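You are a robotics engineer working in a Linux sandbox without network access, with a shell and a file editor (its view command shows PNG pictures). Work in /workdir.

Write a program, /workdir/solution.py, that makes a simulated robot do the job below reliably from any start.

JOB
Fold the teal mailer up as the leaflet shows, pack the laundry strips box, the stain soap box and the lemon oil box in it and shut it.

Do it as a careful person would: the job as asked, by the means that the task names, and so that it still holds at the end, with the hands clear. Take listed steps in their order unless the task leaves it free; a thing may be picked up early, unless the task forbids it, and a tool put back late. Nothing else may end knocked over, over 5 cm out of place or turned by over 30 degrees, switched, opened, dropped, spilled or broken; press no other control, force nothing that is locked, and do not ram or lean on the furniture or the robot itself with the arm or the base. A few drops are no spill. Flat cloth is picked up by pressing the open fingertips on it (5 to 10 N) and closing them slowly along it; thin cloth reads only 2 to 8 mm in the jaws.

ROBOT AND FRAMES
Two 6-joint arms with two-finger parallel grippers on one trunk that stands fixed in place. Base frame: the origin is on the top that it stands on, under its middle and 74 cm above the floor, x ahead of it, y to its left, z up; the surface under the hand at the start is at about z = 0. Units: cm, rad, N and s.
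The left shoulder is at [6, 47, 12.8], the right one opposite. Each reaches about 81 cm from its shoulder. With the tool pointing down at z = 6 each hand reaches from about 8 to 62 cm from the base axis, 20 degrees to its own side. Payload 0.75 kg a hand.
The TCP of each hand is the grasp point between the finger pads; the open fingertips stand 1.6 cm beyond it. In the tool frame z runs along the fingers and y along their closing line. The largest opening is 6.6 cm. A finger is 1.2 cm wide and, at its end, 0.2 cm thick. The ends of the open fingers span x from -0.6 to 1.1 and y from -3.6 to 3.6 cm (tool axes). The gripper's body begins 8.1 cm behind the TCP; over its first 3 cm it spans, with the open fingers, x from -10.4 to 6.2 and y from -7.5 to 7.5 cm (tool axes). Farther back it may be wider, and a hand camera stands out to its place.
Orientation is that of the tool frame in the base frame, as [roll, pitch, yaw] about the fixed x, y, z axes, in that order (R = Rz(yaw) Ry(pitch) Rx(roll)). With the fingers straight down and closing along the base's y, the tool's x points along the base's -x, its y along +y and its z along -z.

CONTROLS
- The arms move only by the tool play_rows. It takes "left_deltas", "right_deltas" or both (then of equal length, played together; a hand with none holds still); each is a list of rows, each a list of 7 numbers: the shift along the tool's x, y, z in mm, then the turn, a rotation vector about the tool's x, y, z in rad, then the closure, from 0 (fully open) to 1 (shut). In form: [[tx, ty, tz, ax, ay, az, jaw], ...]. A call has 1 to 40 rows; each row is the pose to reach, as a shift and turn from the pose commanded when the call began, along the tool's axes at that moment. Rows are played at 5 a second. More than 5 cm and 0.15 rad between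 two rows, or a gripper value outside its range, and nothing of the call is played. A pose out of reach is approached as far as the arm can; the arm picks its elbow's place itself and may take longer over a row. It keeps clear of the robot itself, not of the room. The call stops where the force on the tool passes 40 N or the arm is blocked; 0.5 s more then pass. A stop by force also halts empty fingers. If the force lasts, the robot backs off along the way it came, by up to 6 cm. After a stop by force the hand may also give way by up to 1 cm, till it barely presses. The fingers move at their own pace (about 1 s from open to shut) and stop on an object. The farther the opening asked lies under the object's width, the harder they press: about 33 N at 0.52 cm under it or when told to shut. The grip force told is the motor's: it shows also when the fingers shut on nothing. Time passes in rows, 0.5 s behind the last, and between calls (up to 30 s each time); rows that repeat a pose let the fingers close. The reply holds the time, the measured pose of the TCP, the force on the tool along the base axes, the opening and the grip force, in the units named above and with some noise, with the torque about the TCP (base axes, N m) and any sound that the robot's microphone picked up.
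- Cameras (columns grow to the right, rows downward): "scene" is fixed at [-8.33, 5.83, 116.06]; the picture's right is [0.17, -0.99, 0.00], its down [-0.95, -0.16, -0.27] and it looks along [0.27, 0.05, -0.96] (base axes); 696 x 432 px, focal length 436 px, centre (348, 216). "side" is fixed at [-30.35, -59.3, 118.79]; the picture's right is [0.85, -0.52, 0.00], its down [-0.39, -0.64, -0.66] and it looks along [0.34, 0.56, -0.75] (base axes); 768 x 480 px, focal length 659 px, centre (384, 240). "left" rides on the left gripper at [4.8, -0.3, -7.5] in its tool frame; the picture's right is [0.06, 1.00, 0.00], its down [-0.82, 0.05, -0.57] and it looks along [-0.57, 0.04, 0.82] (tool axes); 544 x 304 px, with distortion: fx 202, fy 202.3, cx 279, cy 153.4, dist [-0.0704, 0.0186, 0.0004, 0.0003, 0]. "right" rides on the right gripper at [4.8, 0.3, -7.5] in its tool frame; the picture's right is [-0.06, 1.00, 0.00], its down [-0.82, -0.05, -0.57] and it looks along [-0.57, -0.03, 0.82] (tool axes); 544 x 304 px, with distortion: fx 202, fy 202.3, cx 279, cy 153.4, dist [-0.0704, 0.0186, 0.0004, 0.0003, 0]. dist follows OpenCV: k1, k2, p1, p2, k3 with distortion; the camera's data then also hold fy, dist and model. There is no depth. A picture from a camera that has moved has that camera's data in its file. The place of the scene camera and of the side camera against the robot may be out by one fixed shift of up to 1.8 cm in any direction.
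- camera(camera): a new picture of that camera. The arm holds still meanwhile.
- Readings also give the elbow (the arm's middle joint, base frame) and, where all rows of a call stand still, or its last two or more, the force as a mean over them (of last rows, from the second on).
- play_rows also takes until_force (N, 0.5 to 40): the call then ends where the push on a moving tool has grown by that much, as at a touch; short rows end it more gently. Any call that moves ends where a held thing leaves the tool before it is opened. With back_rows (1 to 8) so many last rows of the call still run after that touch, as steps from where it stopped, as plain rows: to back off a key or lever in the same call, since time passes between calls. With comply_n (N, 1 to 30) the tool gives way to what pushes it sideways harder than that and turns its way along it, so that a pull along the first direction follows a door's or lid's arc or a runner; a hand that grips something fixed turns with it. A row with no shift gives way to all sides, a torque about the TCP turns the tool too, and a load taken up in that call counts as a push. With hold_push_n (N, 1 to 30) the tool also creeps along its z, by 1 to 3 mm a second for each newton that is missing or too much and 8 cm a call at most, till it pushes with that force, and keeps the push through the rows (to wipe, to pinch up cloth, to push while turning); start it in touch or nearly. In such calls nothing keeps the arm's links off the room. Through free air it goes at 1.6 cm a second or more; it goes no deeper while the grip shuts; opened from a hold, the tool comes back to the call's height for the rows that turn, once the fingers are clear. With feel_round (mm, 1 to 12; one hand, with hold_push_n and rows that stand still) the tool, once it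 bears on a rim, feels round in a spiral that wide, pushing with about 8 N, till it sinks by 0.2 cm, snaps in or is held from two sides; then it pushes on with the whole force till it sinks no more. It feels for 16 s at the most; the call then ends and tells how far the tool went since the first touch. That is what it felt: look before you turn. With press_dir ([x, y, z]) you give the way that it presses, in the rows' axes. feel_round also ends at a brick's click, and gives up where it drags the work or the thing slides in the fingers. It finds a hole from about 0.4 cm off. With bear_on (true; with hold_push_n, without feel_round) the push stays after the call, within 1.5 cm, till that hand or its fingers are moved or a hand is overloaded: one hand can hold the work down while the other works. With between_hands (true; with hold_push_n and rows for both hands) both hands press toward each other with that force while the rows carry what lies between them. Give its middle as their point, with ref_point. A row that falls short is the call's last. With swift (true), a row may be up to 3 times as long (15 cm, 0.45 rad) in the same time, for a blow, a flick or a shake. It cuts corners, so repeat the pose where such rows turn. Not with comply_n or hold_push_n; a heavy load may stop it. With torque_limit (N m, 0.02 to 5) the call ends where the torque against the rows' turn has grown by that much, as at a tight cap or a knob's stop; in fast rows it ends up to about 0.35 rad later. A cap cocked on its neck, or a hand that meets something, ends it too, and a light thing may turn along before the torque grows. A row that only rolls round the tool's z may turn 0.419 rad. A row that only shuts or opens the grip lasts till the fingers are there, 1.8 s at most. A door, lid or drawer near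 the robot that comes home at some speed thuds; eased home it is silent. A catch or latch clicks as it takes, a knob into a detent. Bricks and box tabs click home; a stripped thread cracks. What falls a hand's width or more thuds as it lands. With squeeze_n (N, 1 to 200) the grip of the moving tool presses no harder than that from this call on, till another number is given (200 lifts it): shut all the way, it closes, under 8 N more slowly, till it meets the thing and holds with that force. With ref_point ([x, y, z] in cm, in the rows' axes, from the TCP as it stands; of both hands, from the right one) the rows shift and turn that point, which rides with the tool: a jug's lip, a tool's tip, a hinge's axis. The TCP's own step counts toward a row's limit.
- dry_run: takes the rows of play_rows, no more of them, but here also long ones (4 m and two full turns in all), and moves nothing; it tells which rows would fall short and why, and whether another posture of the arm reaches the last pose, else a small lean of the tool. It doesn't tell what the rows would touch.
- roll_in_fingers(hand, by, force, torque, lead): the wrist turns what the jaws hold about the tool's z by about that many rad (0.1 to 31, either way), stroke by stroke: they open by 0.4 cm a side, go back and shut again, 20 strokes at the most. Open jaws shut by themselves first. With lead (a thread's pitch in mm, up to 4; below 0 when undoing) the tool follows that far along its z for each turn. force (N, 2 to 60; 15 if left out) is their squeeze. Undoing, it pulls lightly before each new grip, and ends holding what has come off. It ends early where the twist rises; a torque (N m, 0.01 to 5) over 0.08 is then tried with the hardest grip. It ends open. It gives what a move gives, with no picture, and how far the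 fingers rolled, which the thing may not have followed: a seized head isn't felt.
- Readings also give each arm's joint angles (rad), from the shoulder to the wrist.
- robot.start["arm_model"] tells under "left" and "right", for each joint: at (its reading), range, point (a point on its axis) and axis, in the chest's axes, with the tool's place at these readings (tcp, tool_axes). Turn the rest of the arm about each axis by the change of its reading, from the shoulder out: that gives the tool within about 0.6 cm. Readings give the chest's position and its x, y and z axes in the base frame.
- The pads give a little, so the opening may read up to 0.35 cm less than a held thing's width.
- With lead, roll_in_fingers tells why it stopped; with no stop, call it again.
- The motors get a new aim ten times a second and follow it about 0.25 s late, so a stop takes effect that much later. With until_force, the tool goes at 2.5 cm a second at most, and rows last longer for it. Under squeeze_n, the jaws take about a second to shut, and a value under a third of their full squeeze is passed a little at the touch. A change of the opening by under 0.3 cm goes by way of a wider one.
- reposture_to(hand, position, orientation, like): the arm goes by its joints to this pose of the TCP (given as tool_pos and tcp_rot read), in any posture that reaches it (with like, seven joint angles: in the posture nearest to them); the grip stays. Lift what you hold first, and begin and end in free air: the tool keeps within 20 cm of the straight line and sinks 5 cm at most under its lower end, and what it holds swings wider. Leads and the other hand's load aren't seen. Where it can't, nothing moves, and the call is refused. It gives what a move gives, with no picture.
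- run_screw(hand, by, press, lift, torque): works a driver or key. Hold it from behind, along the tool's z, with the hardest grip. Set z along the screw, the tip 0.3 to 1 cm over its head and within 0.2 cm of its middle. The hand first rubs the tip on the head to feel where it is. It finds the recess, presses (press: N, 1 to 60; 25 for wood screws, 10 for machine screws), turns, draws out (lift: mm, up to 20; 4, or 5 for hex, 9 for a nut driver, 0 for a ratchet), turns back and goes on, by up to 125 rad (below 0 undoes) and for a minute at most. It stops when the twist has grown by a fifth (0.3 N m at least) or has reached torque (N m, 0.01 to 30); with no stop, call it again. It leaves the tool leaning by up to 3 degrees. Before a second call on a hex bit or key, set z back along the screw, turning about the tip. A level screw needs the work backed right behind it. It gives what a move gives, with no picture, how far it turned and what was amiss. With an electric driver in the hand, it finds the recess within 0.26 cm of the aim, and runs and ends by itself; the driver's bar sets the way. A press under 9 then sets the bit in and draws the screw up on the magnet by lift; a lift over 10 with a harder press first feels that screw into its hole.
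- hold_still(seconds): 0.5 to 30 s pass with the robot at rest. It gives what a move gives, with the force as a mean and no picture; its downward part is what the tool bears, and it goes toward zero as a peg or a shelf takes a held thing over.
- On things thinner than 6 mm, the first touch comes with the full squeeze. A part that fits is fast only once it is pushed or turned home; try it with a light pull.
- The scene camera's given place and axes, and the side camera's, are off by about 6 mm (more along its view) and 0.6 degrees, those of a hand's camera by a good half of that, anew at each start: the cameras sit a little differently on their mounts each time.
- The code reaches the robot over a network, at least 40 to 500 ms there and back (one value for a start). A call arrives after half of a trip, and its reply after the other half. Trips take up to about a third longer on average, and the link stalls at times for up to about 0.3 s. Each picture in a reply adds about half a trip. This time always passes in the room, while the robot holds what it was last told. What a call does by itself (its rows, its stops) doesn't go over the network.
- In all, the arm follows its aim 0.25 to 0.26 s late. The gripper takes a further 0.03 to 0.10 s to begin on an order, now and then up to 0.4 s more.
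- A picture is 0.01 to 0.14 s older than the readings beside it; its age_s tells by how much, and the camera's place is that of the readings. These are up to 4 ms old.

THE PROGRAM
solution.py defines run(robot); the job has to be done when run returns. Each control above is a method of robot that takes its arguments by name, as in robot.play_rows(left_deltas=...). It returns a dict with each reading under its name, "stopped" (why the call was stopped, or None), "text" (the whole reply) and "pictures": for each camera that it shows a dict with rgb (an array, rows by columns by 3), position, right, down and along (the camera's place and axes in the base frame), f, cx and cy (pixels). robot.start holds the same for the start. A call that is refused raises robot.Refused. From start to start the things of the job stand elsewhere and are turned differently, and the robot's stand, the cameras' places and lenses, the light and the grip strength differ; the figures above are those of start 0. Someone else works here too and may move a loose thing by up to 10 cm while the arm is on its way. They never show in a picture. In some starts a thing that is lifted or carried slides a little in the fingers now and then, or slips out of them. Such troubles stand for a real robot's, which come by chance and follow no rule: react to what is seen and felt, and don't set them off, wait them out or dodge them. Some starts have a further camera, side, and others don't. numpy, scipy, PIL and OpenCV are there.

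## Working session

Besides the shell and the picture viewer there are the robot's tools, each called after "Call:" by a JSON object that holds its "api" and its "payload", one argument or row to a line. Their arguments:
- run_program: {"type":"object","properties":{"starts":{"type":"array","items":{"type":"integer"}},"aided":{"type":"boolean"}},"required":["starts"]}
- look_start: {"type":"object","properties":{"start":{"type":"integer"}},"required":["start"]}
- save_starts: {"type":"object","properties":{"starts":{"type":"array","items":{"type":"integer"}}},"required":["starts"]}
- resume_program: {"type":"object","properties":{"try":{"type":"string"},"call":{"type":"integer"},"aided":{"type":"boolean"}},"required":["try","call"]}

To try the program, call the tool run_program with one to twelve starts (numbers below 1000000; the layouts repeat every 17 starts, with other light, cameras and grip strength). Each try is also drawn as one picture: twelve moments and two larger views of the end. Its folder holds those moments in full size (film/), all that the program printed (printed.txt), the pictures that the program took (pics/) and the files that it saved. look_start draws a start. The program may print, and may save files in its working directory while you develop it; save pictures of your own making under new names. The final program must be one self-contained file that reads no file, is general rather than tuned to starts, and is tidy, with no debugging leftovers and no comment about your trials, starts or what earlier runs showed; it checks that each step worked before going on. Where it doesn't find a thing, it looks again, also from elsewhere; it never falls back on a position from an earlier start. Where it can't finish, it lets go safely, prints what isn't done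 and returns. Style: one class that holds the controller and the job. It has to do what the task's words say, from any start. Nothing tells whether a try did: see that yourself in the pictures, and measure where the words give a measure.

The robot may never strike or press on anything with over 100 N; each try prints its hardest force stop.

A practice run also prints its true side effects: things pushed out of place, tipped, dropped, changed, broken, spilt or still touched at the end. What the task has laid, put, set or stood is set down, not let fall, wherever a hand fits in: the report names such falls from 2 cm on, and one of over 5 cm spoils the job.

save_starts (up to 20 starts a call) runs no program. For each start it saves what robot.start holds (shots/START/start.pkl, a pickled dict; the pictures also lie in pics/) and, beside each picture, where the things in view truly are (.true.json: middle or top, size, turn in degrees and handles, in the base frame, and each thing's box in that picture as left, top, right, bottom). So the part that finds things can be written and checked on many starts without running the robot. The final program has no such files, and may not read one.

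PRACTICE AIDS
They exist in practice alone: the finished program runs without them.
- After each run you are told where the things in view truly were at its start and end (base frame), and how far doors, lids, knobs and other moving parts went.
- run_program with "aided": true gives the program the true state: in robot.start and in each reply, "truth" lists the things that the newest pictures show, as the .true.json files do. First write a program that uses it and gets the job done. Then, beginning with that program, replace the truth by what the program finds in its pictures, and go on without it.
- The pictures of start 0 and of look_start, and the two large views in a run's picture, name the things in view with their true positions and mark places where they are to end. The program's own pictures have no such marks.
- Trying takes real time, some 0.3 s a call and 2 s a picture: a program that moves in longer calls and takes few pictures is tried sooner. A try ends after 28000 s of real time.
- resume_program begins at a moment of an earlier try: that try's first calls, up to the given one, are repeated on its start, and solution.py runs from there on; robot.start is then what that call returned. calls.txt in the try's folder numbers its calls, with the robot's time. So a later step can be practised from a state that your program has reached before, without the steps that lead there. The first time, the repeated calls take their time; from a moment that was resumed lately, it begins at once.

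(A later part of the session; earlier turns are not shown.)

```bash
cd /workdir; ls; wc -l src/*.py; cat src/a_base.py
```

```text
build.sh
dev
pics
runs
shots
solution.py
src
start0
tmp
  347 src/a_base.py
  256 src/b_arms.py
  404 src/c_eyes.py
  259 src/d_plan.py
  333 src/e_fold.py
  184 src/f_pack.py
 1783 total
"""Folds the teal mailer as its leaflet shows, packs the three boxes in it and shuts it.

Lengths are in cm and angles in degrees. The mailer's own frame starts at the middle of its base,
with u to its right, v toward the lid and z up; its place on the table is (x, y, yaw). A pose is
(point between the fingertips, tool rotation, jaw opening), and a path is a list of poses.
"""
import re
from collections import namedtuple
from functools import partial
from itertools import product

import cv2
import numpy as np
from scipy import ndimage
from scipy.spatial import cKDTree
from scipy.spatial.distance import cdist
from scipy.spatial.transform import Rotation

U, V, UP = np.eye(3)


# ---------------------------------------------------------------------------------------- geometry

def vec(*values):
    return np.array(values, float)


def sin(angle):
    return np.sin(np.radians(angle))


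def cos(angle):
    return np.cos(np.radians(angle))


def atan2(y, x):
    return np.degrees(np.arctan2(y, x))


def wrap(angle):
    return (angle + 180) % 360 - 180


def length(vectors):
    return np.linalg.norm(vectors, axis=-1)


def unit(vectors):
    return vectors / (length(vectors)[..., None] + 1e-12)


def dot(first, second):
    return (first * second).sum(-1)


def apply(rotation, vectors):
    return (rotation @ vectors[..., None])[..., 0]


def turn(axis, angle):
    """Rotation matrices about a unit axis, for one angle or an array of them."""
    skew, angle = np.cross(np.eye(3), axis), np.asarray(angle, float)[..., None, None]
    return np.eye(3) + sin(angle) * skew + (1 - cos(angle)) * (skew @ skew)


def slope(azimuth, elevation):
    """Unit vector toward the given azimuth and elevation."""
    return vec(cos(azimuth) * cos(elevation), sin(azimuth) * cos(elevation), sin(elevation))


def tool(fingers, x):
    """Tool rotation with z along `fingers` and the camera's side as near to `x` as can be."""
    z = unit(fingers)
    x = unit(x - z * (x @ z))
    return np.column_stack([x, np.cross(z, x), z])


def moved(pose, by=(0, 0, 0), back=0, opening=None):
    """The pose shifted, drawn back along the fingers, or with another opening."""
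    return pose[0] + by - pose[1][:, 2] * back, pose[1], pose[2] if opening is None else opening


def swung(pose, pivot, axis, angle):
    rotation = turn(axis, angle)
    return pivot + rotation @ (pose[0] - pivot), rotation @ pose[1], pose[2]


def dense(path, step=2.0, step_turn=5.0):
    """Points, rotations and openings along a path, at most the given steps apart."""
    rows = [path[0]]
    for (p0, r0, w0), (p1, r1, w1) in zip(path, path[1:]):
        change = Rotation.from_matrix(r0.T @ r1).as_rotvec(degrees=True)
        count = max(1, int(np.ceil(max(length(p1 - p0) / step, length(change) / step_turn) - 1e-6)))
        rows += [(p0 + (p1 - p0) * t, r0 @ turn(unit(change), length(change) * t), w0 + (w1 - w0) * t)
                 for t in np.arange(1, count + 1) / count]
    return tuple(np.array(column, float) for column in zip(*rows))


def placed(points, place):
    """Points (n, 3) of the mailer's frame in the base frame, for one place or an array of them."""
    return points @ np.swapaxes(turn(UP, place[..., 2]), -1, -2) + (place * (1, 1, 0))[..., None, :]


# ---------------------------------------------------------------------------------------- the arms

HANDS = ('left', 'right')
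OTHER = {'left': 'right', 'right': 'left'}
SHOULDER = {'left': vec(6, 47, 12.8), 'right': vec(6, -47, 12.8)}
JOINT_SIGN = {'left': vec(-1, 1, 1, -1, 1, -1), 'right': np.ones(6)}
UPPER_ARM, FOREARM, WRIST_TO_TIP, TCP_TO_TIP, ELBOW_OFFSET = 30.585, 30.0, 21.6, 1.6, 11.23
JOINT_LOW = vec(-172, -100, 30, -171, -102, -171)
JOINT_HIGH = vec(172, 67, 158, 171, 123, 171)
WIDE = 6.6
CAMERA_AT = vec(4.8, 0, -9.1)
SIGHT = vec(-sin(20), 0, cos(20))

# How far a joint stays behind its command, in degrees: by friction, and per N m of weight or push.
FRICTION = vec(.14, .11, .13, .2, .29, .17)
FRICTION_PER_WEIGHT = vec(0, .10, .11, .2, 0, .3)
SAG_PER_WEIGHT = vec(0, .15, .14, .57, .48, .72)
GIVE_PER_PUSH = vec(.19, .19, .19, .57, .57, .72)

# Spheres (x, y, z from the fingertips, radius) round one finger and round the rest of the hand.
FINGER = vec((0, .1, -.4, .5), (0, .5, -1.8, .8), (0, .7, -3.3, 1.1), (0, 1, -5, 1.4), (0, 1.2, -7, 1.7))
BODY = vec((-9, 0, -13.4, 3), (-5, 0, -14.1, 1.8), (5.4, 0, -9.8, 1.2), (-1, 0, -13.1, 3.3),
           (-1, 0, -17.6, 3.3), (0, 0, -21.6, 3.6),
           *((x, y, -10.2, 1.4) for x in (-.8, 1.8) for y in (-6.6, -4.6, -2.6, 2.6, 4.6, 6.6)))
HAND_RADII = np.r_[np.repeat(FINGER[:, 3], 2), BODY[:, 3]]
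ARM_RADII = np.r_[HAND_RADII, np.full(5, 3.8)]

# Spread of the errors that are measured anew at each start: for each arm its joint offsets and its
# camera's shift and turn, then the shift and turn of the scene camera.
ERROR_SPREAD = np.r_[np.tile((1.5, 1, 1, 2, 2.5, 2, .3, .3, .6, .4, .4, .4), 2), 1.2, 1.2, 1.5, .7, .7, .7]
ERRORS_OF = {'left': slice(0, 12), 'right': slice(12, 24), 'scene': slice(24, 30)}


def forward(hand, joints):
    """Fingertip point, tool rotation, and a point on and the direction of each joint's axis."""
    q = np.moveaxis(joints, -1, 0)
    plane = turn(UP, q[0])
    fore = plane @ turn(V, q[1] + q[2])
    roll = fore @ turn(UP, q[3])
    rotation = roll @ turn(V, q[4]) @ turn(UP, q[5])
    elbow = SHOULDER[hand] + UPPER_ARM * (plane @ turn(V, q[1] + ELBOW_OFFSET))[..., 2]
    wrist = elbow + FOREARM * fore[..., 2]
    shoulder = np.broadcast_to(SHOULDER[hand], elbow.shape)
    pivots = np.stack([shoulder, shoulder, elbow, wrist, wrist, wrist], -2)
    axes = np.stack([plane[..., 2], plane[..., 1], plane[..., 1], fore[..., 2], roll[..., 1],
                     rotation[..., 2]], -2)
    return wrist + WRIST_TO_TIP * rotation[..., 2], rotation, pivots, axes


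def inverse(hand, points, rotations):
    """Joint angles (2, ..., n, 6) along paths of n poses for both wrist postures, and their slack.

    The slack is the distance in degrees from the nearest joint limit or awkward posture.
    """
    wrist = points - WRIST_TO_TIP * rotations[..., 2] - SHOULDER[hand]
    radius = length(wrist[..., :2])
    stretch = (dot(wrist, wrist) - UPPER_ARM ** 2 - FOREARM ** 2) / (2 * UPPER_ARM * FOREARM)
    bend = np.degrees(np.arccos(np.clip(stretch, -1, 1)))
    lean = atan2(radius, wrist[..., 2]) - atan2(FOREARM * sin(bend), UPPER_ARM + FOREARM * cos(bend))
    heading = atan2(wrist[..., 1], wrist[..., 0])
    rest = turn(V, -lean - bend) @ turn(UP, -heading) @ rotations
    pitch = np.degrees(np.arccos(np.clip(rest[..., 2, 2], -1, 1)))
    joints = np.stack([heading, lean - ELBOW_OFFSET, bend + ELBOW_OFFSET,
                       atan2(rest[..., 1, 2], rest[..., 0, 2]), pitch,
                       atan2(rest[..., 2, 1], -rest[..., 2, 0])], -1)
    flipped = wrap(joints * (1, 1, 1, 1, -1, 1) + (0, 0, 0, 180, 0, 180))
    joints = np.unwrap(np.stack([joints, flipped]), period=360, axis=-2)
    slack = np.minimum(joints - JOINT_LOW, JOINT_HIGH - joints).min(-1)
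    awkward = np.minimum(np.minimum(pitch - 14, 2 * (radius - 17)), 200 * (1 - stretch))
    return joints, np.minimum(slack, awkward)


def hand_spheres(points, rotations, openings):
    """Centres of the spheres of HAND_RADII, from the fingertips back."""
    mirror = np.tile(vec((1, 1, 1), (1, -1, 1)), (len(FINGER), 1))
    half = np.asarray(openings, float)[..., None, None] / 2
    fingers = (np.repeat(FINGER[:, :3], 2, axis=0) + half * V) * mirror
    back = np.swapaxes(rotations, -1, -2)
    return points[..., None, :] + np.concatenate([fingers @ back, BODY[:, :3] @ back], -2)


def arm_spheres(hand, joints, opening):
    """Centres of the spheres of ARM_RADII: the hand's, then the forearm's."""
    tip, rotation, pivots, _ = forward(hand, joints)
    elbow, wrist = pivots[..., 2:3, :], pivots[..., 3:4, :]
    forearm = wrist + (elbow - wrist) * np.linspace(.2, 1, 5)[:, None]
    return np.concatenate([hand_spheres(tip, rotation, opening), forearm], -2)


def gap_between(first, second, radii):
    """Least gap between two stacks of sphere centres that have the same radii."""
    gaps = cdist(first.reshape(-1, 3), second.reshape(-1, 3)).reshape(-1, len(radii), second.size // 3)
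    return (gaps - radii[:, None] - np.resize(radii, second.size // 3)).min()


# -------------------------------------------------------------------------------------- the mailer

MID = 0.15                       # half the card's thickness
HALF_U, HALF_V = 10.33, 6.4      # half the base
WALL, WALL_TOP, INNER_WALL, FRONT_WALL = 7.09, 0.67, 6.7, 6.9
LID_HINGE, TUCK_HINGE, WING_HINGE, EAR_HINGE = 13.5, 25.97, 9.2, 10.0
SIDES = (1, -1)                  # right, left
FINISHED = {'outer': 90., 'top': 82.5, 'inner': 97., 'front ear': 90., 'back ear': 90.}    # a latched side


def blank_panels():
    """Each panel of the flat blank: its parent, a point on its hinge, the hinge's axis, its outline."""
    def both(half):
        return half + [(-u, v) for u, v in half[::-1]]

    def mirrored(outline, across, along=1):
        return [(across * u, along * v) for u, v in outline][::across * along]

    ear = [(10, 6.75), (15.4, 6.75), (15.75, 7.1), (15.75, 11.7), (13.45, 12.95), (10, 13.2)]
    wing = [(9.2, 13.9), (10.6, 14.35), (11.45, 14.8), (12.7, 15.8), (13.8, 17.1), (14.7, 18.4),
            (15.2, 19.2), (15.2, 23.2), (9.2, 25.3)]
    panels = {
        'base': (None, (0, 0), U, both([(10.33, -6.4), (10.33, 6.4)])),
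        'front': ('base', (0, -HALF_V), -U,
                  both([(.01, -12.3), (.7, -12.6), (1, -13.3), (10, -13.3), (10, -6.4)])),
        'back': ('base', (0, HALF_V), U, both([(10, 6.4), (10, 13.5)])),
        'lid': ('back', (0, LID_HINGE), U, both([(9.2, 13.5), (9.2, 25.97)])),
        'tuck': ('lid', (0, TUCK_HINGE), U,
                 both([(8.65, 25.97), (8.65, 30.4), (8.4, 31.4), (7.7, 32.1), (6.65, 32.4)])),
    }
    for side in SIDES:
        for name, parent, hinge, outline in (
                ('outer', 'base', 10.33, [(10.33, -6.45), (17.42, -6.45), (17.42, 6.45), (10.33, 6.45)]),
                ('top', ('outer', side), 17.42, [(17.42, -6.1), (18.09, -6.1), (18.09, 6.1), (17.42, 6.1)]),
                ('inner', ('top', side), 18.09, [(18.09, -6.05), (24.8, -5.75), (24.8, 5.75), (18.09, 6.05)]),
                ('front ear', 'front', EAR_HINGE, mirrored(ear, 1, -1)),
                ('back ear', 'back', EAR_HINGE, ear),
                ('wing', 'lid', WING_HINGE, wing)):
            panels[name, side] = (parent, (side * hinge, 0), -side * V, mirrored(outline, side))
    return {name: (parent, vec(*pivot, MID), axis, np.c_[outline, np.full(len(outline), MID)])
            for name, (parent, pivot, axis, outline) in panels.items()}


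PANELS = blank_panels()
NAMES = list(PANELS)
HINGES = NAMES[1:]
PANEL_MAP = np.full((700, 700), -1, np.int32)
for _number, _panel in enumerate(PANELS.values()):
    cv2.fillPoly(PANEL_MAP, [np.int32((_panel[3][:, :2] + 35) * 160 - 8)], _number, shift=4)


def panel_at(points):
    """Number of the panel that covers each point of the flat blank, or -1."""
    cells = np.clip((points[..., :2] + 35) * 10, 0, 699).astype(int)
    return PANEL_MAP[cells[..., 1], cells[..., 0]]


def blank_samples():
    """Points along all edges with their outward normals and panels, and points all over the faces."""
    edges = []
    for number, (_, _, _, outline) in enumerate(PANELS.values()):
        for start, end in zip(outline, np.roll(outline, -1, axis=0)):
            count = max(1, int(length(end - start) / .8))
            normal = np.cross(unit(end - start), UP)
            edges += [(start + (end - start) * (k + .5) / count, normal, number) for k in range(count)]
    faces = vec(*product(np.arange(-24.5, 25, 1.4), np.arange(-12.7, 33, 1.4), [MID]))
    return *(np.array(column) for column in zip(*edges)), faces[panel_at(faces) >= 0]


EDGE, EDGE_NORMAL, EDGE_PANEL, FACE = blank_samples()
EDGE_IS_CUT = panel_at(EDGE + .17 * EDGE_NORMAL) < 0
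FACE_PANEL = panel_at(FACE)
CARD, CARD_PANEL = np.r_[EDGE, FACE], np.r_[EDGE_PANEL, FACE_PANEL]


def panel_frames(angles):
    """Rotation and shift of each panel from the flat blank to the mailer with these hinge angles."""
    frames = {'base': (np.eye(3), np.zeros(3))}
    for name in HINGES:
        parent, pivot, axis, _ = PANELS[name]
        (rotation, shift), fold = frames[parent], turn(axis, angles[name])
        frames[name] = rotation @ fold, shift + rotation @ (pivot - fold @ pivot)
    return tuple(np.array(column) for column in zip(*frames.values()))


def folded(frames, points, panels):
    return apply(frames[0][panels], points) + frames[1][panels]


def card_distance(frames, eye, points):
    """How far from the eye the ray to each point first meets the card; infinite where it doesn't."""
    rotations, shifts = frames
    eyes = apply(np.swapaxes(rotations, 1, 2), eye - shifts)[:, None]
    rays = unit(points - eye) @ rotations
    distance = (MID - eyes[..., 2]) / (rays[..., 2] + 1e-9)
    met = panel_at(eyes + rays * distance[..., None]) == np.arange(len(NAMES))[:, None]
    return np.where(met & (distance > 0), distance, np.inf).min(0)


# A wall is worked in the upright plane across its hinge, in (inward, up) coordinates.

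def along(angle):
    """Direction of a wall that is raised by this angle."""
    return vec(-cos(angle), sin(angle))


def outside(angle):
    """Normal of the outer face of a wall that is raised by this angle."""
    return vec(-sin(angle), -cos(angle))


def on_wall(angle, radius, offset=0.):
    return vec(0, MID) + radius * along(angle) + offset * outside(angle)


def on_inner_wall(outer, top, rolled, radius):
    """Point on the inner side wall, which is `rolled` against the outer one by way of the wall top."""
    return on_wall(outer, WALL) + WALL_TOP * along(outer + top) + radius * along(outer + rolled)


def section(origin, inward, flip):
    """Maker of poses in the plane across a hinge; `flip` tells which way the camera faces."""
    axis = np.cross(UP, inward)

    def pose(point, elevation, opening=0., finger=0, slant=0):
        """`point` lies between the fingers, or at the tip of the outer (1) or inner (-1) one."""
        point = point - finger * outside(elevation) * opening / 2
        rotation = turn(axis, elevation - 90) @ tool(axis * sin(slant) - UP * cos(slant), flip * axis)
        return origin + inward * point[0] + UP * point[1], rotation, opening
    return pose


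# ------------------------------------------------------------------------ the boxes and the room

# A box's size, how high it is gripped, where it goes across the mailer and how it leans as it is set down.
Box = namedtuple('Box', 'size grip u lean')
BOXES = {'laundry strips': Box(vec(10, 5.4, 1.6), .5, 5.2, 14),
         'stain soap': Box(vec(7.8, 4.8, 1.7), .5, -5.5, -14),
         'lemon oil': Box(vec(8.2, 3.6, 1.7), .8, 0, 0)}
BOX_V = 0.5
BOARD_TOP = 0.9

CELL, ROOM_CORNER, ROOM_CELLS = 1.25, vec(-65, -80, 0), (116, 129, 44)
ROOM_POINTS = ROOM_CORNER + CELL * np.stack(np.indices(ROOM_CELLS), -1)
MAST_LEAN = vec(.36, 0)                                 # the scene camera's mast slants backward
FEET = vec((0, 0, 5.5), (6, 47, 10), (6, -47, 10))      # x, y and radius of what the robot stands on

# One way for a hand to do its part of a step, in the mailer's frame.
Way = namedtuple('Way', 'hand stages poses spheres margin dislike')
```

```bash
cd /workdir; cat src/b_arms.py
```

```text
class MailerJob:
    """Controller and job.

    A step that is interrupted or doesn't take is let go of, looked at and tried again
    (InterruptedError); one that can't be done ends the job (RuntimeError).
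    """

    def __init__(self, robot):
        self.robot, self.reading = robot, robot.start
        self.snags = InterruptedError, robot.Refused
        self.random = np.random.default_rng(0)
        self.errors = np.zeros(len(ERROR_SPREAD))
        self.certainty = np.diag(ERROR_SPREAD ** -2.)
        self.aim = {hand: self.joints(hand) for hand in HANDS}
        self.opening = {hand: self.width(hand) for hand in HANDS}
        self.last_way = {hand: np.zeros(6) for hand in HANDS}
        self.sent = {}               # TCP pose last commanded
        self.watching = {}           # place of the mailer that a parked hand looks at
        self.engaged = []            # hands that are at or in the work
        self.clicked = False
        self.place = np.zeros(3)
        self.angle = dict.fromkeys(HINGES, 0.)
        self.known = {'lid': 0.}     # hinge angles that need no measuring
        self.latched = []            # sides whose wall is finished
        self.boxes = {}              # name: x, y, yaw, height of the top
        self.packed = {}             # name: u, v, yaw in the mailer
        self.survey_views = []
        self.scene_eye = None
        self.room = None             # distance from everything else on the table
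        self.ahead = 1               # whether the table lies ahead of the robot or behind it
        self.hand_at = None          # the hand on each side of the mailer

    # ------------------------------------------------------------------------------- moving an arm

    def call(self, control, **arguments):
        self.reading = getattr(self.robot, control)(**arguments)
        self.clicked |= 'click' in str(self.reading.get('heard'))
        short = any('out of reach' in key for key in self.reading)
        return self.reading.get('stopped') or ('a pose was out of reach' if short else None)

    def width(self, hand):
        return self.reading[hand + '_grip_width']

    def offsets(self, hand):
        return self.errors[ERRORS_OF[hand]][:6]

    def joints(self, hand):
        """The arm's true joint angles."""
        read = np.degrees(np.delete(self.reading[hand + '_joint angles'], 2))
        return read * JOINT_SIGN[hand] + self.offsets(hand)

    def pose(self, hand):
        """The pose that the hand was last sent to."""
        return *forward(hand, self.aim[hand])[:2], self.opening[hand]

    def command(self, hand, joints, forces=0 * UP):
        """TCP poses to send so that the soft arm truly passes these joint angles, exerting these forces."""
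        tip, rotation, pivots, axes = forward(hand, joints)

        def torque(point, force):
            return dot(axes, np.cross(point[:, None] - pivots, force[..., None, :])) / 100

        weight = (torque(pivots[:, 1:3].mean(1), -7.8 * UP) * (1, 1, 0, 0, 0, 0)
                  + torque(pivots[:, 2:4].mean(1), -6.9 * UP) * (1, 1, 1, 0, 0, 0)
                  + torque(tip + rotation @ vec(-.8, 0, -13.6), -8.8 * UP))
        ways = []
        for row in joints:
            self.last_way[hand] = np.clip(self.last_way[hand] + (row - self.aim[hand]) / .17, -1, 1)
            self.aim[hand] = row
            ways.append(self.last_way[hand])
        tip, rotation, _, _ = forward(hand, (
            joints - self.offsets(hand) - SAG_PER_WEIGHT * weight + GIVE_PER_PUSH * torque(tip, forces)
            + ways * (FRICTION + FRICTION_PER_WEIGHT * abs(weight))))
        return tip - TCP_TO_TIP * rotation[..., 2], rotation

    def reposture(self, hand, joints, splits=2):
        """Moves straight in joint space, in halves where the robot won't do it at once."""
        start = self.aim[hand]
        (point,), (rotation,) = self.command(hand, joints[None])
        try:
            stopped = self.call('reposture_to', hand=hand, position=point.tolist(),
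                                orientation=Rotation.from_matrix(rotation).as_euler('xyz').tolist(),
                                like=np.insert(np.radians(joints * JOINT_SIGN[hand]), 2, 0).tolist())
        except self.robot.Refused:
            self.aim[hand] = start
            if not splits:
                raise
            half = (start + joints) / 2
            half[4] = np.copysign(max(abs(half[4]), 18), half[4])
            self.reposture(hand, half, splits - 1)
            self.reposture(hand, joints, splits - 1)
            return
        self.sent[hand] = point, rotation
        if stopped:
            self.aim[hand] = self.joints(hand)
            raise InterruptedError(stopped)

    def follow(self, hand, path, push=0, step=1.5, fragile=False, thrust=0 * UP):
        """Runs a path of the base frame, pressing down with `push` newtons where it touches.

        `thrust` is a further force for each pose. Card that slips from the fingers is no reason to
        stop, unless the load is `fragile`.
        """
        self.watching.pop(hand, None)
        efforts = np.c_[[pose[2] for pose in path], np.broadcast_to(thrust - push * UP, (len(path), 3))]
        poses = [(*self.pose(hand)[:2], np.r_[self.opening[hand], efforts[0, 1:]]),
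                 *((*pose[:2], effort) for pose, effort in zip(path, efforts))]
        points, rotations, efforts = (part[1:] for part in dense(poses, step, 4.5))
        openings, forces = efforts[:, 0], efforts[:, 1:]
        joints = min(inverse(hand, points, rotations)[0], key=lambda way: length(way[0] - self.aim[hand]))
        commands = zip(*self.command(hand, joints, forces), np.c_[openings, np.arange(len(joints))])
        commands = dense([(*self.sent[hand], vec(self.opening[hand], 0)), *commands], 4.5, 8)
        for first in range(1, len(commands[0]), 40):
            (origin, axes), (shifts, turns, jaws) = self.sent[hand], (part[first:first + 40] for part in commands)
            deltas = np.c_[(shifts - origin) @ axes * 10, Rotation.from_matrix(axes.T @ turns).as_rotvec(),
                           np.clip(1 - jaws[:, 0] / WIDE, 0, 1)]
            stopped = self.call('play_rows', **{hand + '_deltas': deltas.tolist()})
            self.sent[hand], self.opening[hand] = (shifts[-1], turns[-1]), jaws[-1, 0]
            if stopped:
                row = re.search(r'row (\d+)', stopped)
                self.opening[hand], reached = jaws[min(int(row.group(1)), len(jaws)) - 1 if row else -1]
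                if fragile or 'left the tool' not in stopped or OTHER[hand] + ' hand' in stopped:
                    raise InterruptedError(stopped)
                self.reposture(hand, self.joints(hand))
                rest = slice(int(reached), None)
                self.follow(hand, list(zip(points, rotations, openings))[rest], 0, step, thrust=forces[rest])
                return

    def work(self, hand, path, thrust=0 * UP, **manner):
        """Runs a path of the mailer's frame."""
        self.follow(hand, self.on_table(path), thrust=thrust @ turn(UP, -self.place[2]), **manner)

    def on_table(self, path, place=None):
        place = self.place if place is None else place
        return [(placed(point[None], place)[0], turn(UP, place[2]) @ rotation, opening)
                for point, rotation, opening in path]

    def unplaced(self, points):
        """Points of the base frame in the mailer's frame."""
        return (points - self.place * (1, 1, 0)) @ turn(UP, self.place[2])

    def jaws(self, hand, opening, squeeze=200):
        row = [0.] * 6 + [float(np.clip(1 - opening / WIDE, 0, 1))]
        stopped = self.call('play_rows', **{hand + '_deltas': [row, row]}, squeeze_n=squeeze)
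        self.opening[hand] = min(opening, WIDE)
        if stopped and 'left the tool' not in stopped:
            raise InterruptedError(stopped)
        if stopped:
            self.reposture(hand, self.aim[hand])

    def withdraw(self, hand, distance=8):
        """Stops pressing, lets go of whatever is in the jaws and draws the fingers out."""
        if self.width(hand) > self.opening[hand] + .1:
            self.follow(hand, [self.pose(hand)])
            self.jaws(hand, self.width(hand) + 3)
        pose = moved(self.pose(hand), .5 * UP)
        self.follow(hand, [pose, moved(pose, back=distance)], step=2.5)
        self.engaged.remove(hand)

    def let_go(self):
        """After a mishap: takes the hands out from wherever they have got to."""
        for hand in self.engaged[::-1]:
            for _ in range(3):
                try:
                    self.reposture(hand, self.joints(hand))
                    self.withdraw(hand)
                    break
                except self.snags as snag:
                    print(f'The {hand} hand met something on its way out: {snag}')
        self.engaged = []
        self.watching = {}

    # ------------------------------------------------------------------------- keeping out of harm

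    def card(self, angles=None, without=()):
        """Points all over the mailer in its own frame, optionally with other hinge angles."""
        points = folded(panel_frames({**self.angle, **(angles or {})}), CARD, CARD_PANEL)
        return points[~np.isin(CARD_PANEL, [NAMES.index(name) for name in without])]

    def room_at(self, points):
        cells = np.clip(np.rint((points - ROOM_CORNER) / CELL).astype(int), 0, np.subtract(ROOM_CELLS, 1))
        return self.room[cells[..., 0], cells[..., 1], cells[..., 2]]

    def clearance(self, hand, opening, coming=()):
        """Function that tells how far the arm at given joint angles stays from all it could hit.

        `coming` holds the other arm's spheres at poses that it is about to take.
        """
        card = cKDTree(placed(self.card(), self.place))
        other = np.concatenate([arm_spheres(OTHER[hand], self.aim[OTHER[hand]], self.opening[OTHER[hand]]),
                                *coming[::len(coming) // 14 + 1]])

        def gap(joints):
            centres = arm_spheres(hand, joints, opening)
            apart = (cdist(centres.reshape(-1, 3), other) - np.resize(ARM_RADII, len(other))).min(-1)
            apart = apart.reshape(centres.shape[:-1]) - 1
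            room = self.room_at(centres)
            room[..., -3:] = np.inf                      # the elbow is always over the arm's own foot
            nearest = np.minimum.reduce([card.query(centres)[0] - .3, apart, room, centres[..., 2] - 1])
            return (nearest - ARM_RADII).min(-1)
        return gap

    def free_way(self, hand, goal, opening, margin, straight):
        """Postures by which the arm gets to the goal through free air, and by how much it lacks the margin."""
        start, gap = self.aim[hand], self.clearance(hand, opening)

        def safety(way):
            joints = np.concatenate([np.linspace(a, b, int(abs(b - a).max() / 5) + 8)
                                     for a, b in zip(way, way[1:])])
            gaps, travel = gap(joints), np.r_[0, np.cumsum(length(np.diff(forward(hand, joints)[0], axis=0)))]
            from_ends = np.minimum(gaps[0] + .25 * travel, gaps[-1] + .25 * (travel[-1] - travel)) - .4
            return (gaps - np.minimum(from_ends, margin)).min()

        def detour(point, spread):
            via = point + spread * (self.random.normal(0, (12, 10, 12, 12, 12, 20)) - (0, 14, 0, 0, 0, 0))
            via[4] = np.copysign(max(abs(via[4]), 18), via[4])
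            return np.clip(via, JOINT_LOW + 5, JOINT_HIGH - 5)

        best = safety([start, goal]) if straight else -np.inf, [start, goal]
        for spread in np.linspace(.4, 2, 150):
            if best[0] >= 0:
                break
            shares = ([.5], [.15], [.85], [0, 1], [.1, .5, .9])[self.random.integers(5)]
            way = [start, *(detour(start + (goal - start) * share, spread) for share in shares), goal]
            if inverse(hand, *forward(hand, np.array(way[1:-1]))[:2])[1].max(0).min() > -5:
                best = max(best, (safety(way), way), key=lambda option: option[0])
        return best[1][1:], -best[0]

    def transit(self, hand, goal, opening=None, margin=2.5):
        """Takes the arm to the given joint angles, by another way if the robot refuses one."""
        opening = self.opening[hand] if opening is None else opening
        self.watching.pop(hand, None)
        for refusals in range(4):
            widest = max(opening, self.opening[hand], self.width(hand))
            try:
                for joints in self.free_way(hand, goal, widest, margin, not refusals)[0]:
                    self.reposture(hand, joints)
                break
            except self.robot.Refused:
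                if refusals == 3:
                    raise
        if abs(opening - self.opening[hand]) > .05:
            self.jaws(hand, opening)

    def posture(self, hand, path):
        """Joint angles along a path of the base frame, in the better wrist posture, and their slack."""
        joints, slack = inverse(hand, *dense(path)[:2])
        slack = slack.min(-1)
        better = np.argmax(np.minimum(slack, 15) - .005 * length(joints[:, 0] - self.aim[hand]))
        return joints[better], slack[better]

    def approach(self, hand, path):
        """Brings the hand to the first pose of a path, in a posture from which it can run it all."""
        self.transit(hand, self.posture(hand, path)[0][0], path[0][2])
```

```bash
cd /workdir; cat src/d_plan.py
```

```text
    # --------------------------------------------------------- choosing where and how to do a step

    def way(self, side, stages, card, dislike=0., first=8):
        """One way to do a step with the hand on that side, rated by its gap from `card` and the table.

        Its first stage is the pose at which the hand waits. Spheres before `first` may touch the card.
        """
        poses = dense(sum(stages, []), 3, 12)
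        spheres = hand_spheres(*poses)
        gaps = np.minimum(card.query(spheres)[0], spheres[..., 2] + .6) - HAND_RADII
        return Way(self.hand_at[side], stages, poses, spheres, .7 + gaps[:, first:].min() / 2, dislike)

    def reach(self, way, places):
        """How comfortably a way can be run with the mailer at each of these places: 1 is ample."""
        points, rotations, _ = way.poses
        slack = inverse(way.hand, placed(points, places), turn(UP, places[:, 2])[:, None] @ rotations)[1]
        comfort = np.minimum(slack.min(-1).max(0) / 12, way.margin)
        good = comfort > -.5
        room = self.room_at(placed(way.spheres.reshape(-1, 3), places[good]))
        comfort[good] = np.minimum(comfort[good], .3 + (room - np.resize(HAND_RADII, room.shape[1])).min(-1) / 4)
        return comfort

    def swept(self, way, place, back=0):
        """Centres of the arm's spheres all along a way, or along its way out if drawn `back`."""
        path = self.on_table([moved(pose, back=back) for pose in sum(way.stages, [])], place)
        return arm_spheres(way.hand, self.posture(way.hand, path)[0], dense(path)[2])[::2]

    def make_room(self, way):
        """Parks the other hand clear of a way."""
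        self.park(OTHER[way.hand], np.concatenate([self.swept(way, self.place, back) for back in (0, 8)]))

    def plan(self, works, holds, shape, reluctance, missed=()):
        """The best place for the mailer (None for where it is), working way and holding way.

        The flat blank can only be dragged, not turned, and has to lie where it can be gripped later.
        `missed` holds places to which it could not be slid.
        """
        flat = self.angle['front'] < 12
        yaws = [self.place[2]] if flat else -90 * self.ahead + np.arange(-45, 46, 15)
        places = vec(self.place, *product(6 + self.ahead * np.arange(10, 42, 2.5), np.arange(-35, 36, 2.5), yaws))
        free = self.room_at(placed(np.unique(np.rint(shape / CELL), axis=0) * CELL, places)).min(-1)
        keep = np.r_[True, free[1:] > min(0, free.max() - 2)]
        places, free = places[keep], free[keep]
        cost = np.r_[0, reluctance + .01 * length(wrap(places[1:] - self.place) * (1, 1, .2))]
        for place in missed:
            cost[1:] += length(wrap(places[1:] - place) * (1, 1, .7)) < 10
        limit = np.minimum(1, .5 + free / 5)
        if flat:
            limit = np.minimum(limit, .1 + np.max([self.reach(way, places) for way in self.grips(20)], axis=0))
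        comfort = np.minimum([self.reach(way, places) for way in works], limit)[:, None]
        cost = cost + vec(*(way.dislike for way in works))[:, None, None]
        if holds:
            apart = [[gap_between(work.spheres, hold.spheres, HAND_RADII) / 2 if work.hand != hold.hand else -9
                      for hold in holds] for work in works]
            comfort = np.minimum(np.minimum(comfort, [self.reach(way, places) for way in holds]),
                                 np.array(apart)[..., None])
            cost = cost + vec(*(way.dislike for way in holds))[:, None]
        best, card = (-np.inf,), cKDTree(shape)
        for rank in np.argsort((cost - comfort).ravel())[:200]:
            work, hold, place = choice = np.unravel_index(rank, comfort.shape)
            if comfort[choice] - cost[choice] < best[0] + .03:
                break
            ways = [works[work]] + holds[hold:hold + 1]
            arms = [self.swept(way, places[place]) for way in ways]
            forearms = (np.concatenate(arms)[:, -5:] - places[place] * (1, 1, 0)) @ turn(UP, places[place, 2])
            exact = min(comfort[choice], (card.query(forearms)[0].min() - ARM_RADII[-1]) / 2,
                        gap_between(*arms, ARM_RADII) / 2 if holds else 1)
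            best = max(best, (exact - cost[choice], exact, place, ways), key=lambda option: option[0])
        _, exact, place, ways = best
        if exact < -.3:
            raise RuntimeError('the hands have no room for it')
        return places[place] if place else None, ways, exact

    def arrange(self, make):
        """Slides the mailer to where a step can be done. `make` gives the ways and the card's shape."""
        missed = []
        for slides in range(8):
            station, ways, _ = self.plan(*make(), .3 + .1 * slides, missed)
            if station is None:
                return ways
            before = self.place
            self.slide(station)
            if length(wrap(self.place - before) * (1, 1, .35)) < min(3, length(wrap(self.place - station) * (1, 1, .35))):
                missed.append(station)
        raise InterruptedError('the mailer does not stay where it is put')

    def set_up(self, make, push=8):
        """Readies the mailer and both hands for a step and takes hold, if with a push; gives the chosen ways."""
        work, *holds = ways = self.arrange(make)
        for way in ways:
            self.make_room(way)
        for way in ways[::-1]:
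            self.approach(way.hand, self.on_table(sum(way.stages, [])))
        self.glance()
        for hold in holds if push else ():
            self.take_hold(hold, push)
        self.engaged.append(work.hand)
        return ways

    def take_hold(self, way, push):
        """Runs the second stage, pinches if the third is a pinch, and runs the third bearing down."""
        _, reach, bear = way.stages[:3]
        self.engaged.append(way.hand)
        self.work(way.hand, reach, step=2)
        if bear[0][2] < reach[-1][2]:
            self.pinch(way.hand)
            self.work(way.hand, bear, push=push, step=.5)
        else:
            self.bear_down(way.hand, bear, push)

    def bear_down(self, hand, path, push):
        """Sets the fingertips down, then presses; tells how far above the path's end they met the card."""
        self.work(hand, path + [moved(path[-1], -.15 * UP)], step=.3)
        self.work(hand, path[-1:], push=push / 2)
        rise = UP * np.clip(forward(hand, self.joints(hand))[0] - self.on_table(path)[-1][0], -.6, .6)
        self.work(hand, [moved(path[-1], rise)], push=push)
        return rise

    def pinch(self, hand):
        self.jaws(hand, 0)
        if self.width(hand) < .08:
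            raise InterruptedError('the fingers closed on nothing')

    # -------------------------------------------------------------------- ways to hold the mailer

    def presses(self, spots, shape, trailing=None):
        """Ways to press on flat card with the shut fingertips; `spots` holds (side, u, v).

        Fingers that drag the card lean toward the azimuth `trailing`, or friction wedges the soft arm.
        """
        ways, card = [], cKDTree(shape[shape[:, 2] > 1.2])
        for (side, u, v), lean, roll in product(spots, (0, 15, 30, 45), range(0, 360, 45)):
            azimuths = 90 - side * vec(90, 40, 140) if trailing is None else [trailing]
            for azimuth in azimuths[:3 if lean else 1]:
                touch = vec(u, v, 2 * MID), tool(-slope(azimuth, 90 - lean), slope(roll, 0)), 0.
                ways.append(self.way(side, [[moved(touch, UP, back=10)], [moved(touch, UP)], [touch]], card,
                                     lean / 400 if trailing is None else abs(lean - 32) / 40, 2))
        return sorted(ways, key=lambda way: way.dislike - min(way.margin, 1))[:160]

    def pinches(self, side, pose, card, onward=(), dislike=0., last=()):
        """The way to pinch card at this pose and go on from there, with a last stage for later."""
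        stages = [[moved(pose, back=8, opening=3.5)], [moved(pose, opening=3.5)], [pose, *onward], list(last)]
        return self.way(side, stages, card, dislike, 4)

    @staticmethod
    def scoop(at, front):
        """Stages that get the fingers round the front wall, even a low one, and the angle it then has."""
        entry = max(front, 46)
        edge = on_wall(front, FRONT_WALL) - np.interp(front, (30, 46), (.4, 0)) * outside(entry)
        depth = min(2.8, (edge[1] - 1.55) / sin(entry))
        return [[at(edge + 6 * along(entry) + (0, 2), entry, 3.2)],
                [at(edge + 1.5 * along(entry), entry, 3.2), at(edge - depth * along(entry), entry, 3.2),
                 at(on_wall(entry, 4.1), entry, np.interp(front, (30, 46), (1, 3.2)))]], entry

    def front_holds(self, sides, across, front, lowered=92, slants=(20, 0, 35)):
        """Ways to pinch the front wall; a raised one is held at `lowered` and left upright at the end."""
        card, ways = cKDTree(self.card(without=['front', *product(['front ear'], SIDES)])), []
        for side, flip, slant in product(sides, SIDES, slants):
            at = partial(section(vec(side * across, -HALF_V, 0), V, flip), slant=side * slant)
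            stages, entry = self.scoop(at, front)
            first, held, last = (at(on_wall(angle, 4.1), angle)
                                 for angle in ((entry, lowered, 92) if entry > 70 else [entry] * 3))
            ways.append(self.way(side, stages + [[first, held], [last]], card, abs(slant - 20) / 400, 4))
        return ways

    def wall_holds(self, sides, coming=({},)):
        """Ways to pinch a finished side wall from above, clear of the card at the `coming` hinge angles."""
        ways = []
        for side, flip, (v, slant) in product(sides, SIDES, ((-1.3, 25), (.5, 45), (-2, 10))):
            card = cKDTree(np.concatenate([self.card(angles, product(FINISHED, [side])) for angles in coming]))
            pose = section(vec(side * 9.95, v, 0), -side * U, flip)
            ways.append(self.pinches(side, pose(vec(0, 4.2), 90, slant=-side * slant), card))
        return ways

    def grips(self, front):
        """Ways to take the mailer firmly, so that it can be slid and turned."""
        if self.latched:
            return self.wall_holds(self.latched)
        return [way for across in (2.5, -2.5, 6, -5)
                for way in self.front_holds(SIDES, across, front, slants=(20, 0, 35, -28))]

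    def ear_holds(self, side):
        """Ways to pinch a back ear and stand the back wall upright with it."""
        card, ways = cKDTree(self.card(without=[('back ear', side)])), []
        for lean, flip in product((45, 30), SIDES):
            flat = (vec(side * 10.1, HALF_V + 4.2, MID + 3.4), tool(-slope(90, lean), -flip * UP), 0.)
            grip, *onward = (swung(flat, PANELS['back'][1], U, angle)
                             for angle in (*np.linspace(self.angle['back'], 82, 5), 92))
            ways.append(self.pinches(side, grip, card, onward[:-1], (45 - lean) / 150 + (flip < 0) / 10, onward[-1:]))
        return ways

    # ------------------------------------------------------------------------- sliding the mailer

    def route(self, goal, turning):
        """Places from the present one to the goal, along which the card keeps off everything else."""
        outline = self.card()[:len(EDGE)][EDGE_IS_CUT]

        def rated(stops):
            places = np.concatenate([np.linspace(a, b, int(length((b - a) * (1, 1, .35)) / 1.2) + 2)[1:]
                                     for a, b in zip(stops, stops[1:])])
            points = placed(outline, places)
            by_robot = (length(points[..., None, :2] - FEET[:, :2]) < FEET[:, 2] + 5).any(-1)
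            crowding = np.maximum(3.2 - self.room_at(points), 0) ** 2 * np.where(by_robot, .2, 3)
            return crowding.max(-1).sum() + length(np.diff(stops, axis=0) * (1, 1, .35)).sum(), stops, places

        best = rated(np.linspace(self.place, self.place + wrap(goal - self.place) * (1, 1, turning), 4))
        for spread in np.geomspace(1.5, .15, 250):
            shares = np.r_[0, self.random.uniform(0, 1, 2), 0]
            change = np.outer(shares, spread * self.random.normal(0, (6, 6, 16 * turning)))
            best = min(best, rated(best[1] + change), key=lambda option: option[0])
        return np.r_[[self.place], best[2]]

    def farthest(self, ways, route):
        """The way of holding that gets farthest along a route, and that part of the route."""
        def rated(way):
            ends = [self.on_table([way.stages[0][0], way.stages[2][0]], place) for place in route]
            points, rotations = (np.array([[pose[part] for pose in end] for end in ends]) for part in (0, 1))
            slack = inverse(way.hand, points.swapaxes(0, 1), rotations.swapaxes(0, 1))[1].min(1)
            comfort = np.minimum(np.minimum.accumulate(slack, -1).max(0) / 12, self.reach(way, route))
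            comfort = np.minimum.accumulate(np.minimum(comfort, 1))
            worth = np.where(comfort > .1, np.linspace(0, 2, len(route)), -9) + comfort - way.dislike
            return worth.max(), way, route[:np.argmax(worth) + 1]

        return max(map(rated, ways), key=lambda option: option[0])[1:]

    def slide(self, goal):
        """Slides the mailer toward the goal, as far as one hold of it allows, and looks where it is."""
        route, push = [], 0
        if self.angle['front'] > 12:
            way, route = self.farthest(self.grips(self.angle['front']), self.route(goal, True))
        if len(route) < 2 and not self.latched:
            spots = [(side, u, v) for side in SIDES for u, v in ((0, 2), (6 * side, 2), (-6 * side, 2), (0, 19))]
            spots = [spot for spot in spots if spot[2] < HALF_V or self.angle['back'] < 5]
            heading = atan2(*self.unplaced(goal)[1::-1])
            (way, route), push = self.farthest(self.presses(spots, self.card(), heading), self.route(goal, False)), 9
        if len(route) < 2:
            raise RuntimeError('neither hand can slide the mailer')
        path = self.on_table(sum(way.stages, []))
        path += [self.on_table(way.stages[2][-1:], place)[0] for place in route[1:]]
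        joints = self.posture(way.hand, path + [moved(path[-1], back=8)])[0]
        self.park(OTHER[way.hand], arm_spheres(way.hand, joints, WIDE))
        self.approach(way.hand, path)
        self.glance()
        self.take_hold(way, push)
        point, rotation, opening = self.pose(way.hand)
        grip = [(self.unplaced(point), turn(UP, -self.place[2]) @ rotation, opening)]
        route = route + np.linspace(self.place - route[0], np.zeros(3), len(route))
        path = [self.on_table(grip, place)[0] for place in route]
        try:
            friction = .5 * push * unit(np.gradient([pose[0] for pose in path], axis=0))
            self.follow(way.hand, path, push, thrust=friction)
        finally:
            point, rotation = forward(way.hand, self.joints(way.hand))[:2]
            misses = [length(pose[0] - point) + 5 * abs(pose[1] - rotation).max() for pose in path]
            self.place = route[np.argmin(misses)]
        self.follow(way.hand, [moved(self.pose(way.hand), (point - self.pose(way.hand)[0]) * (1, 1, 0))], push / 2)
        self.withdraw(way.hand)
        self.look()
```

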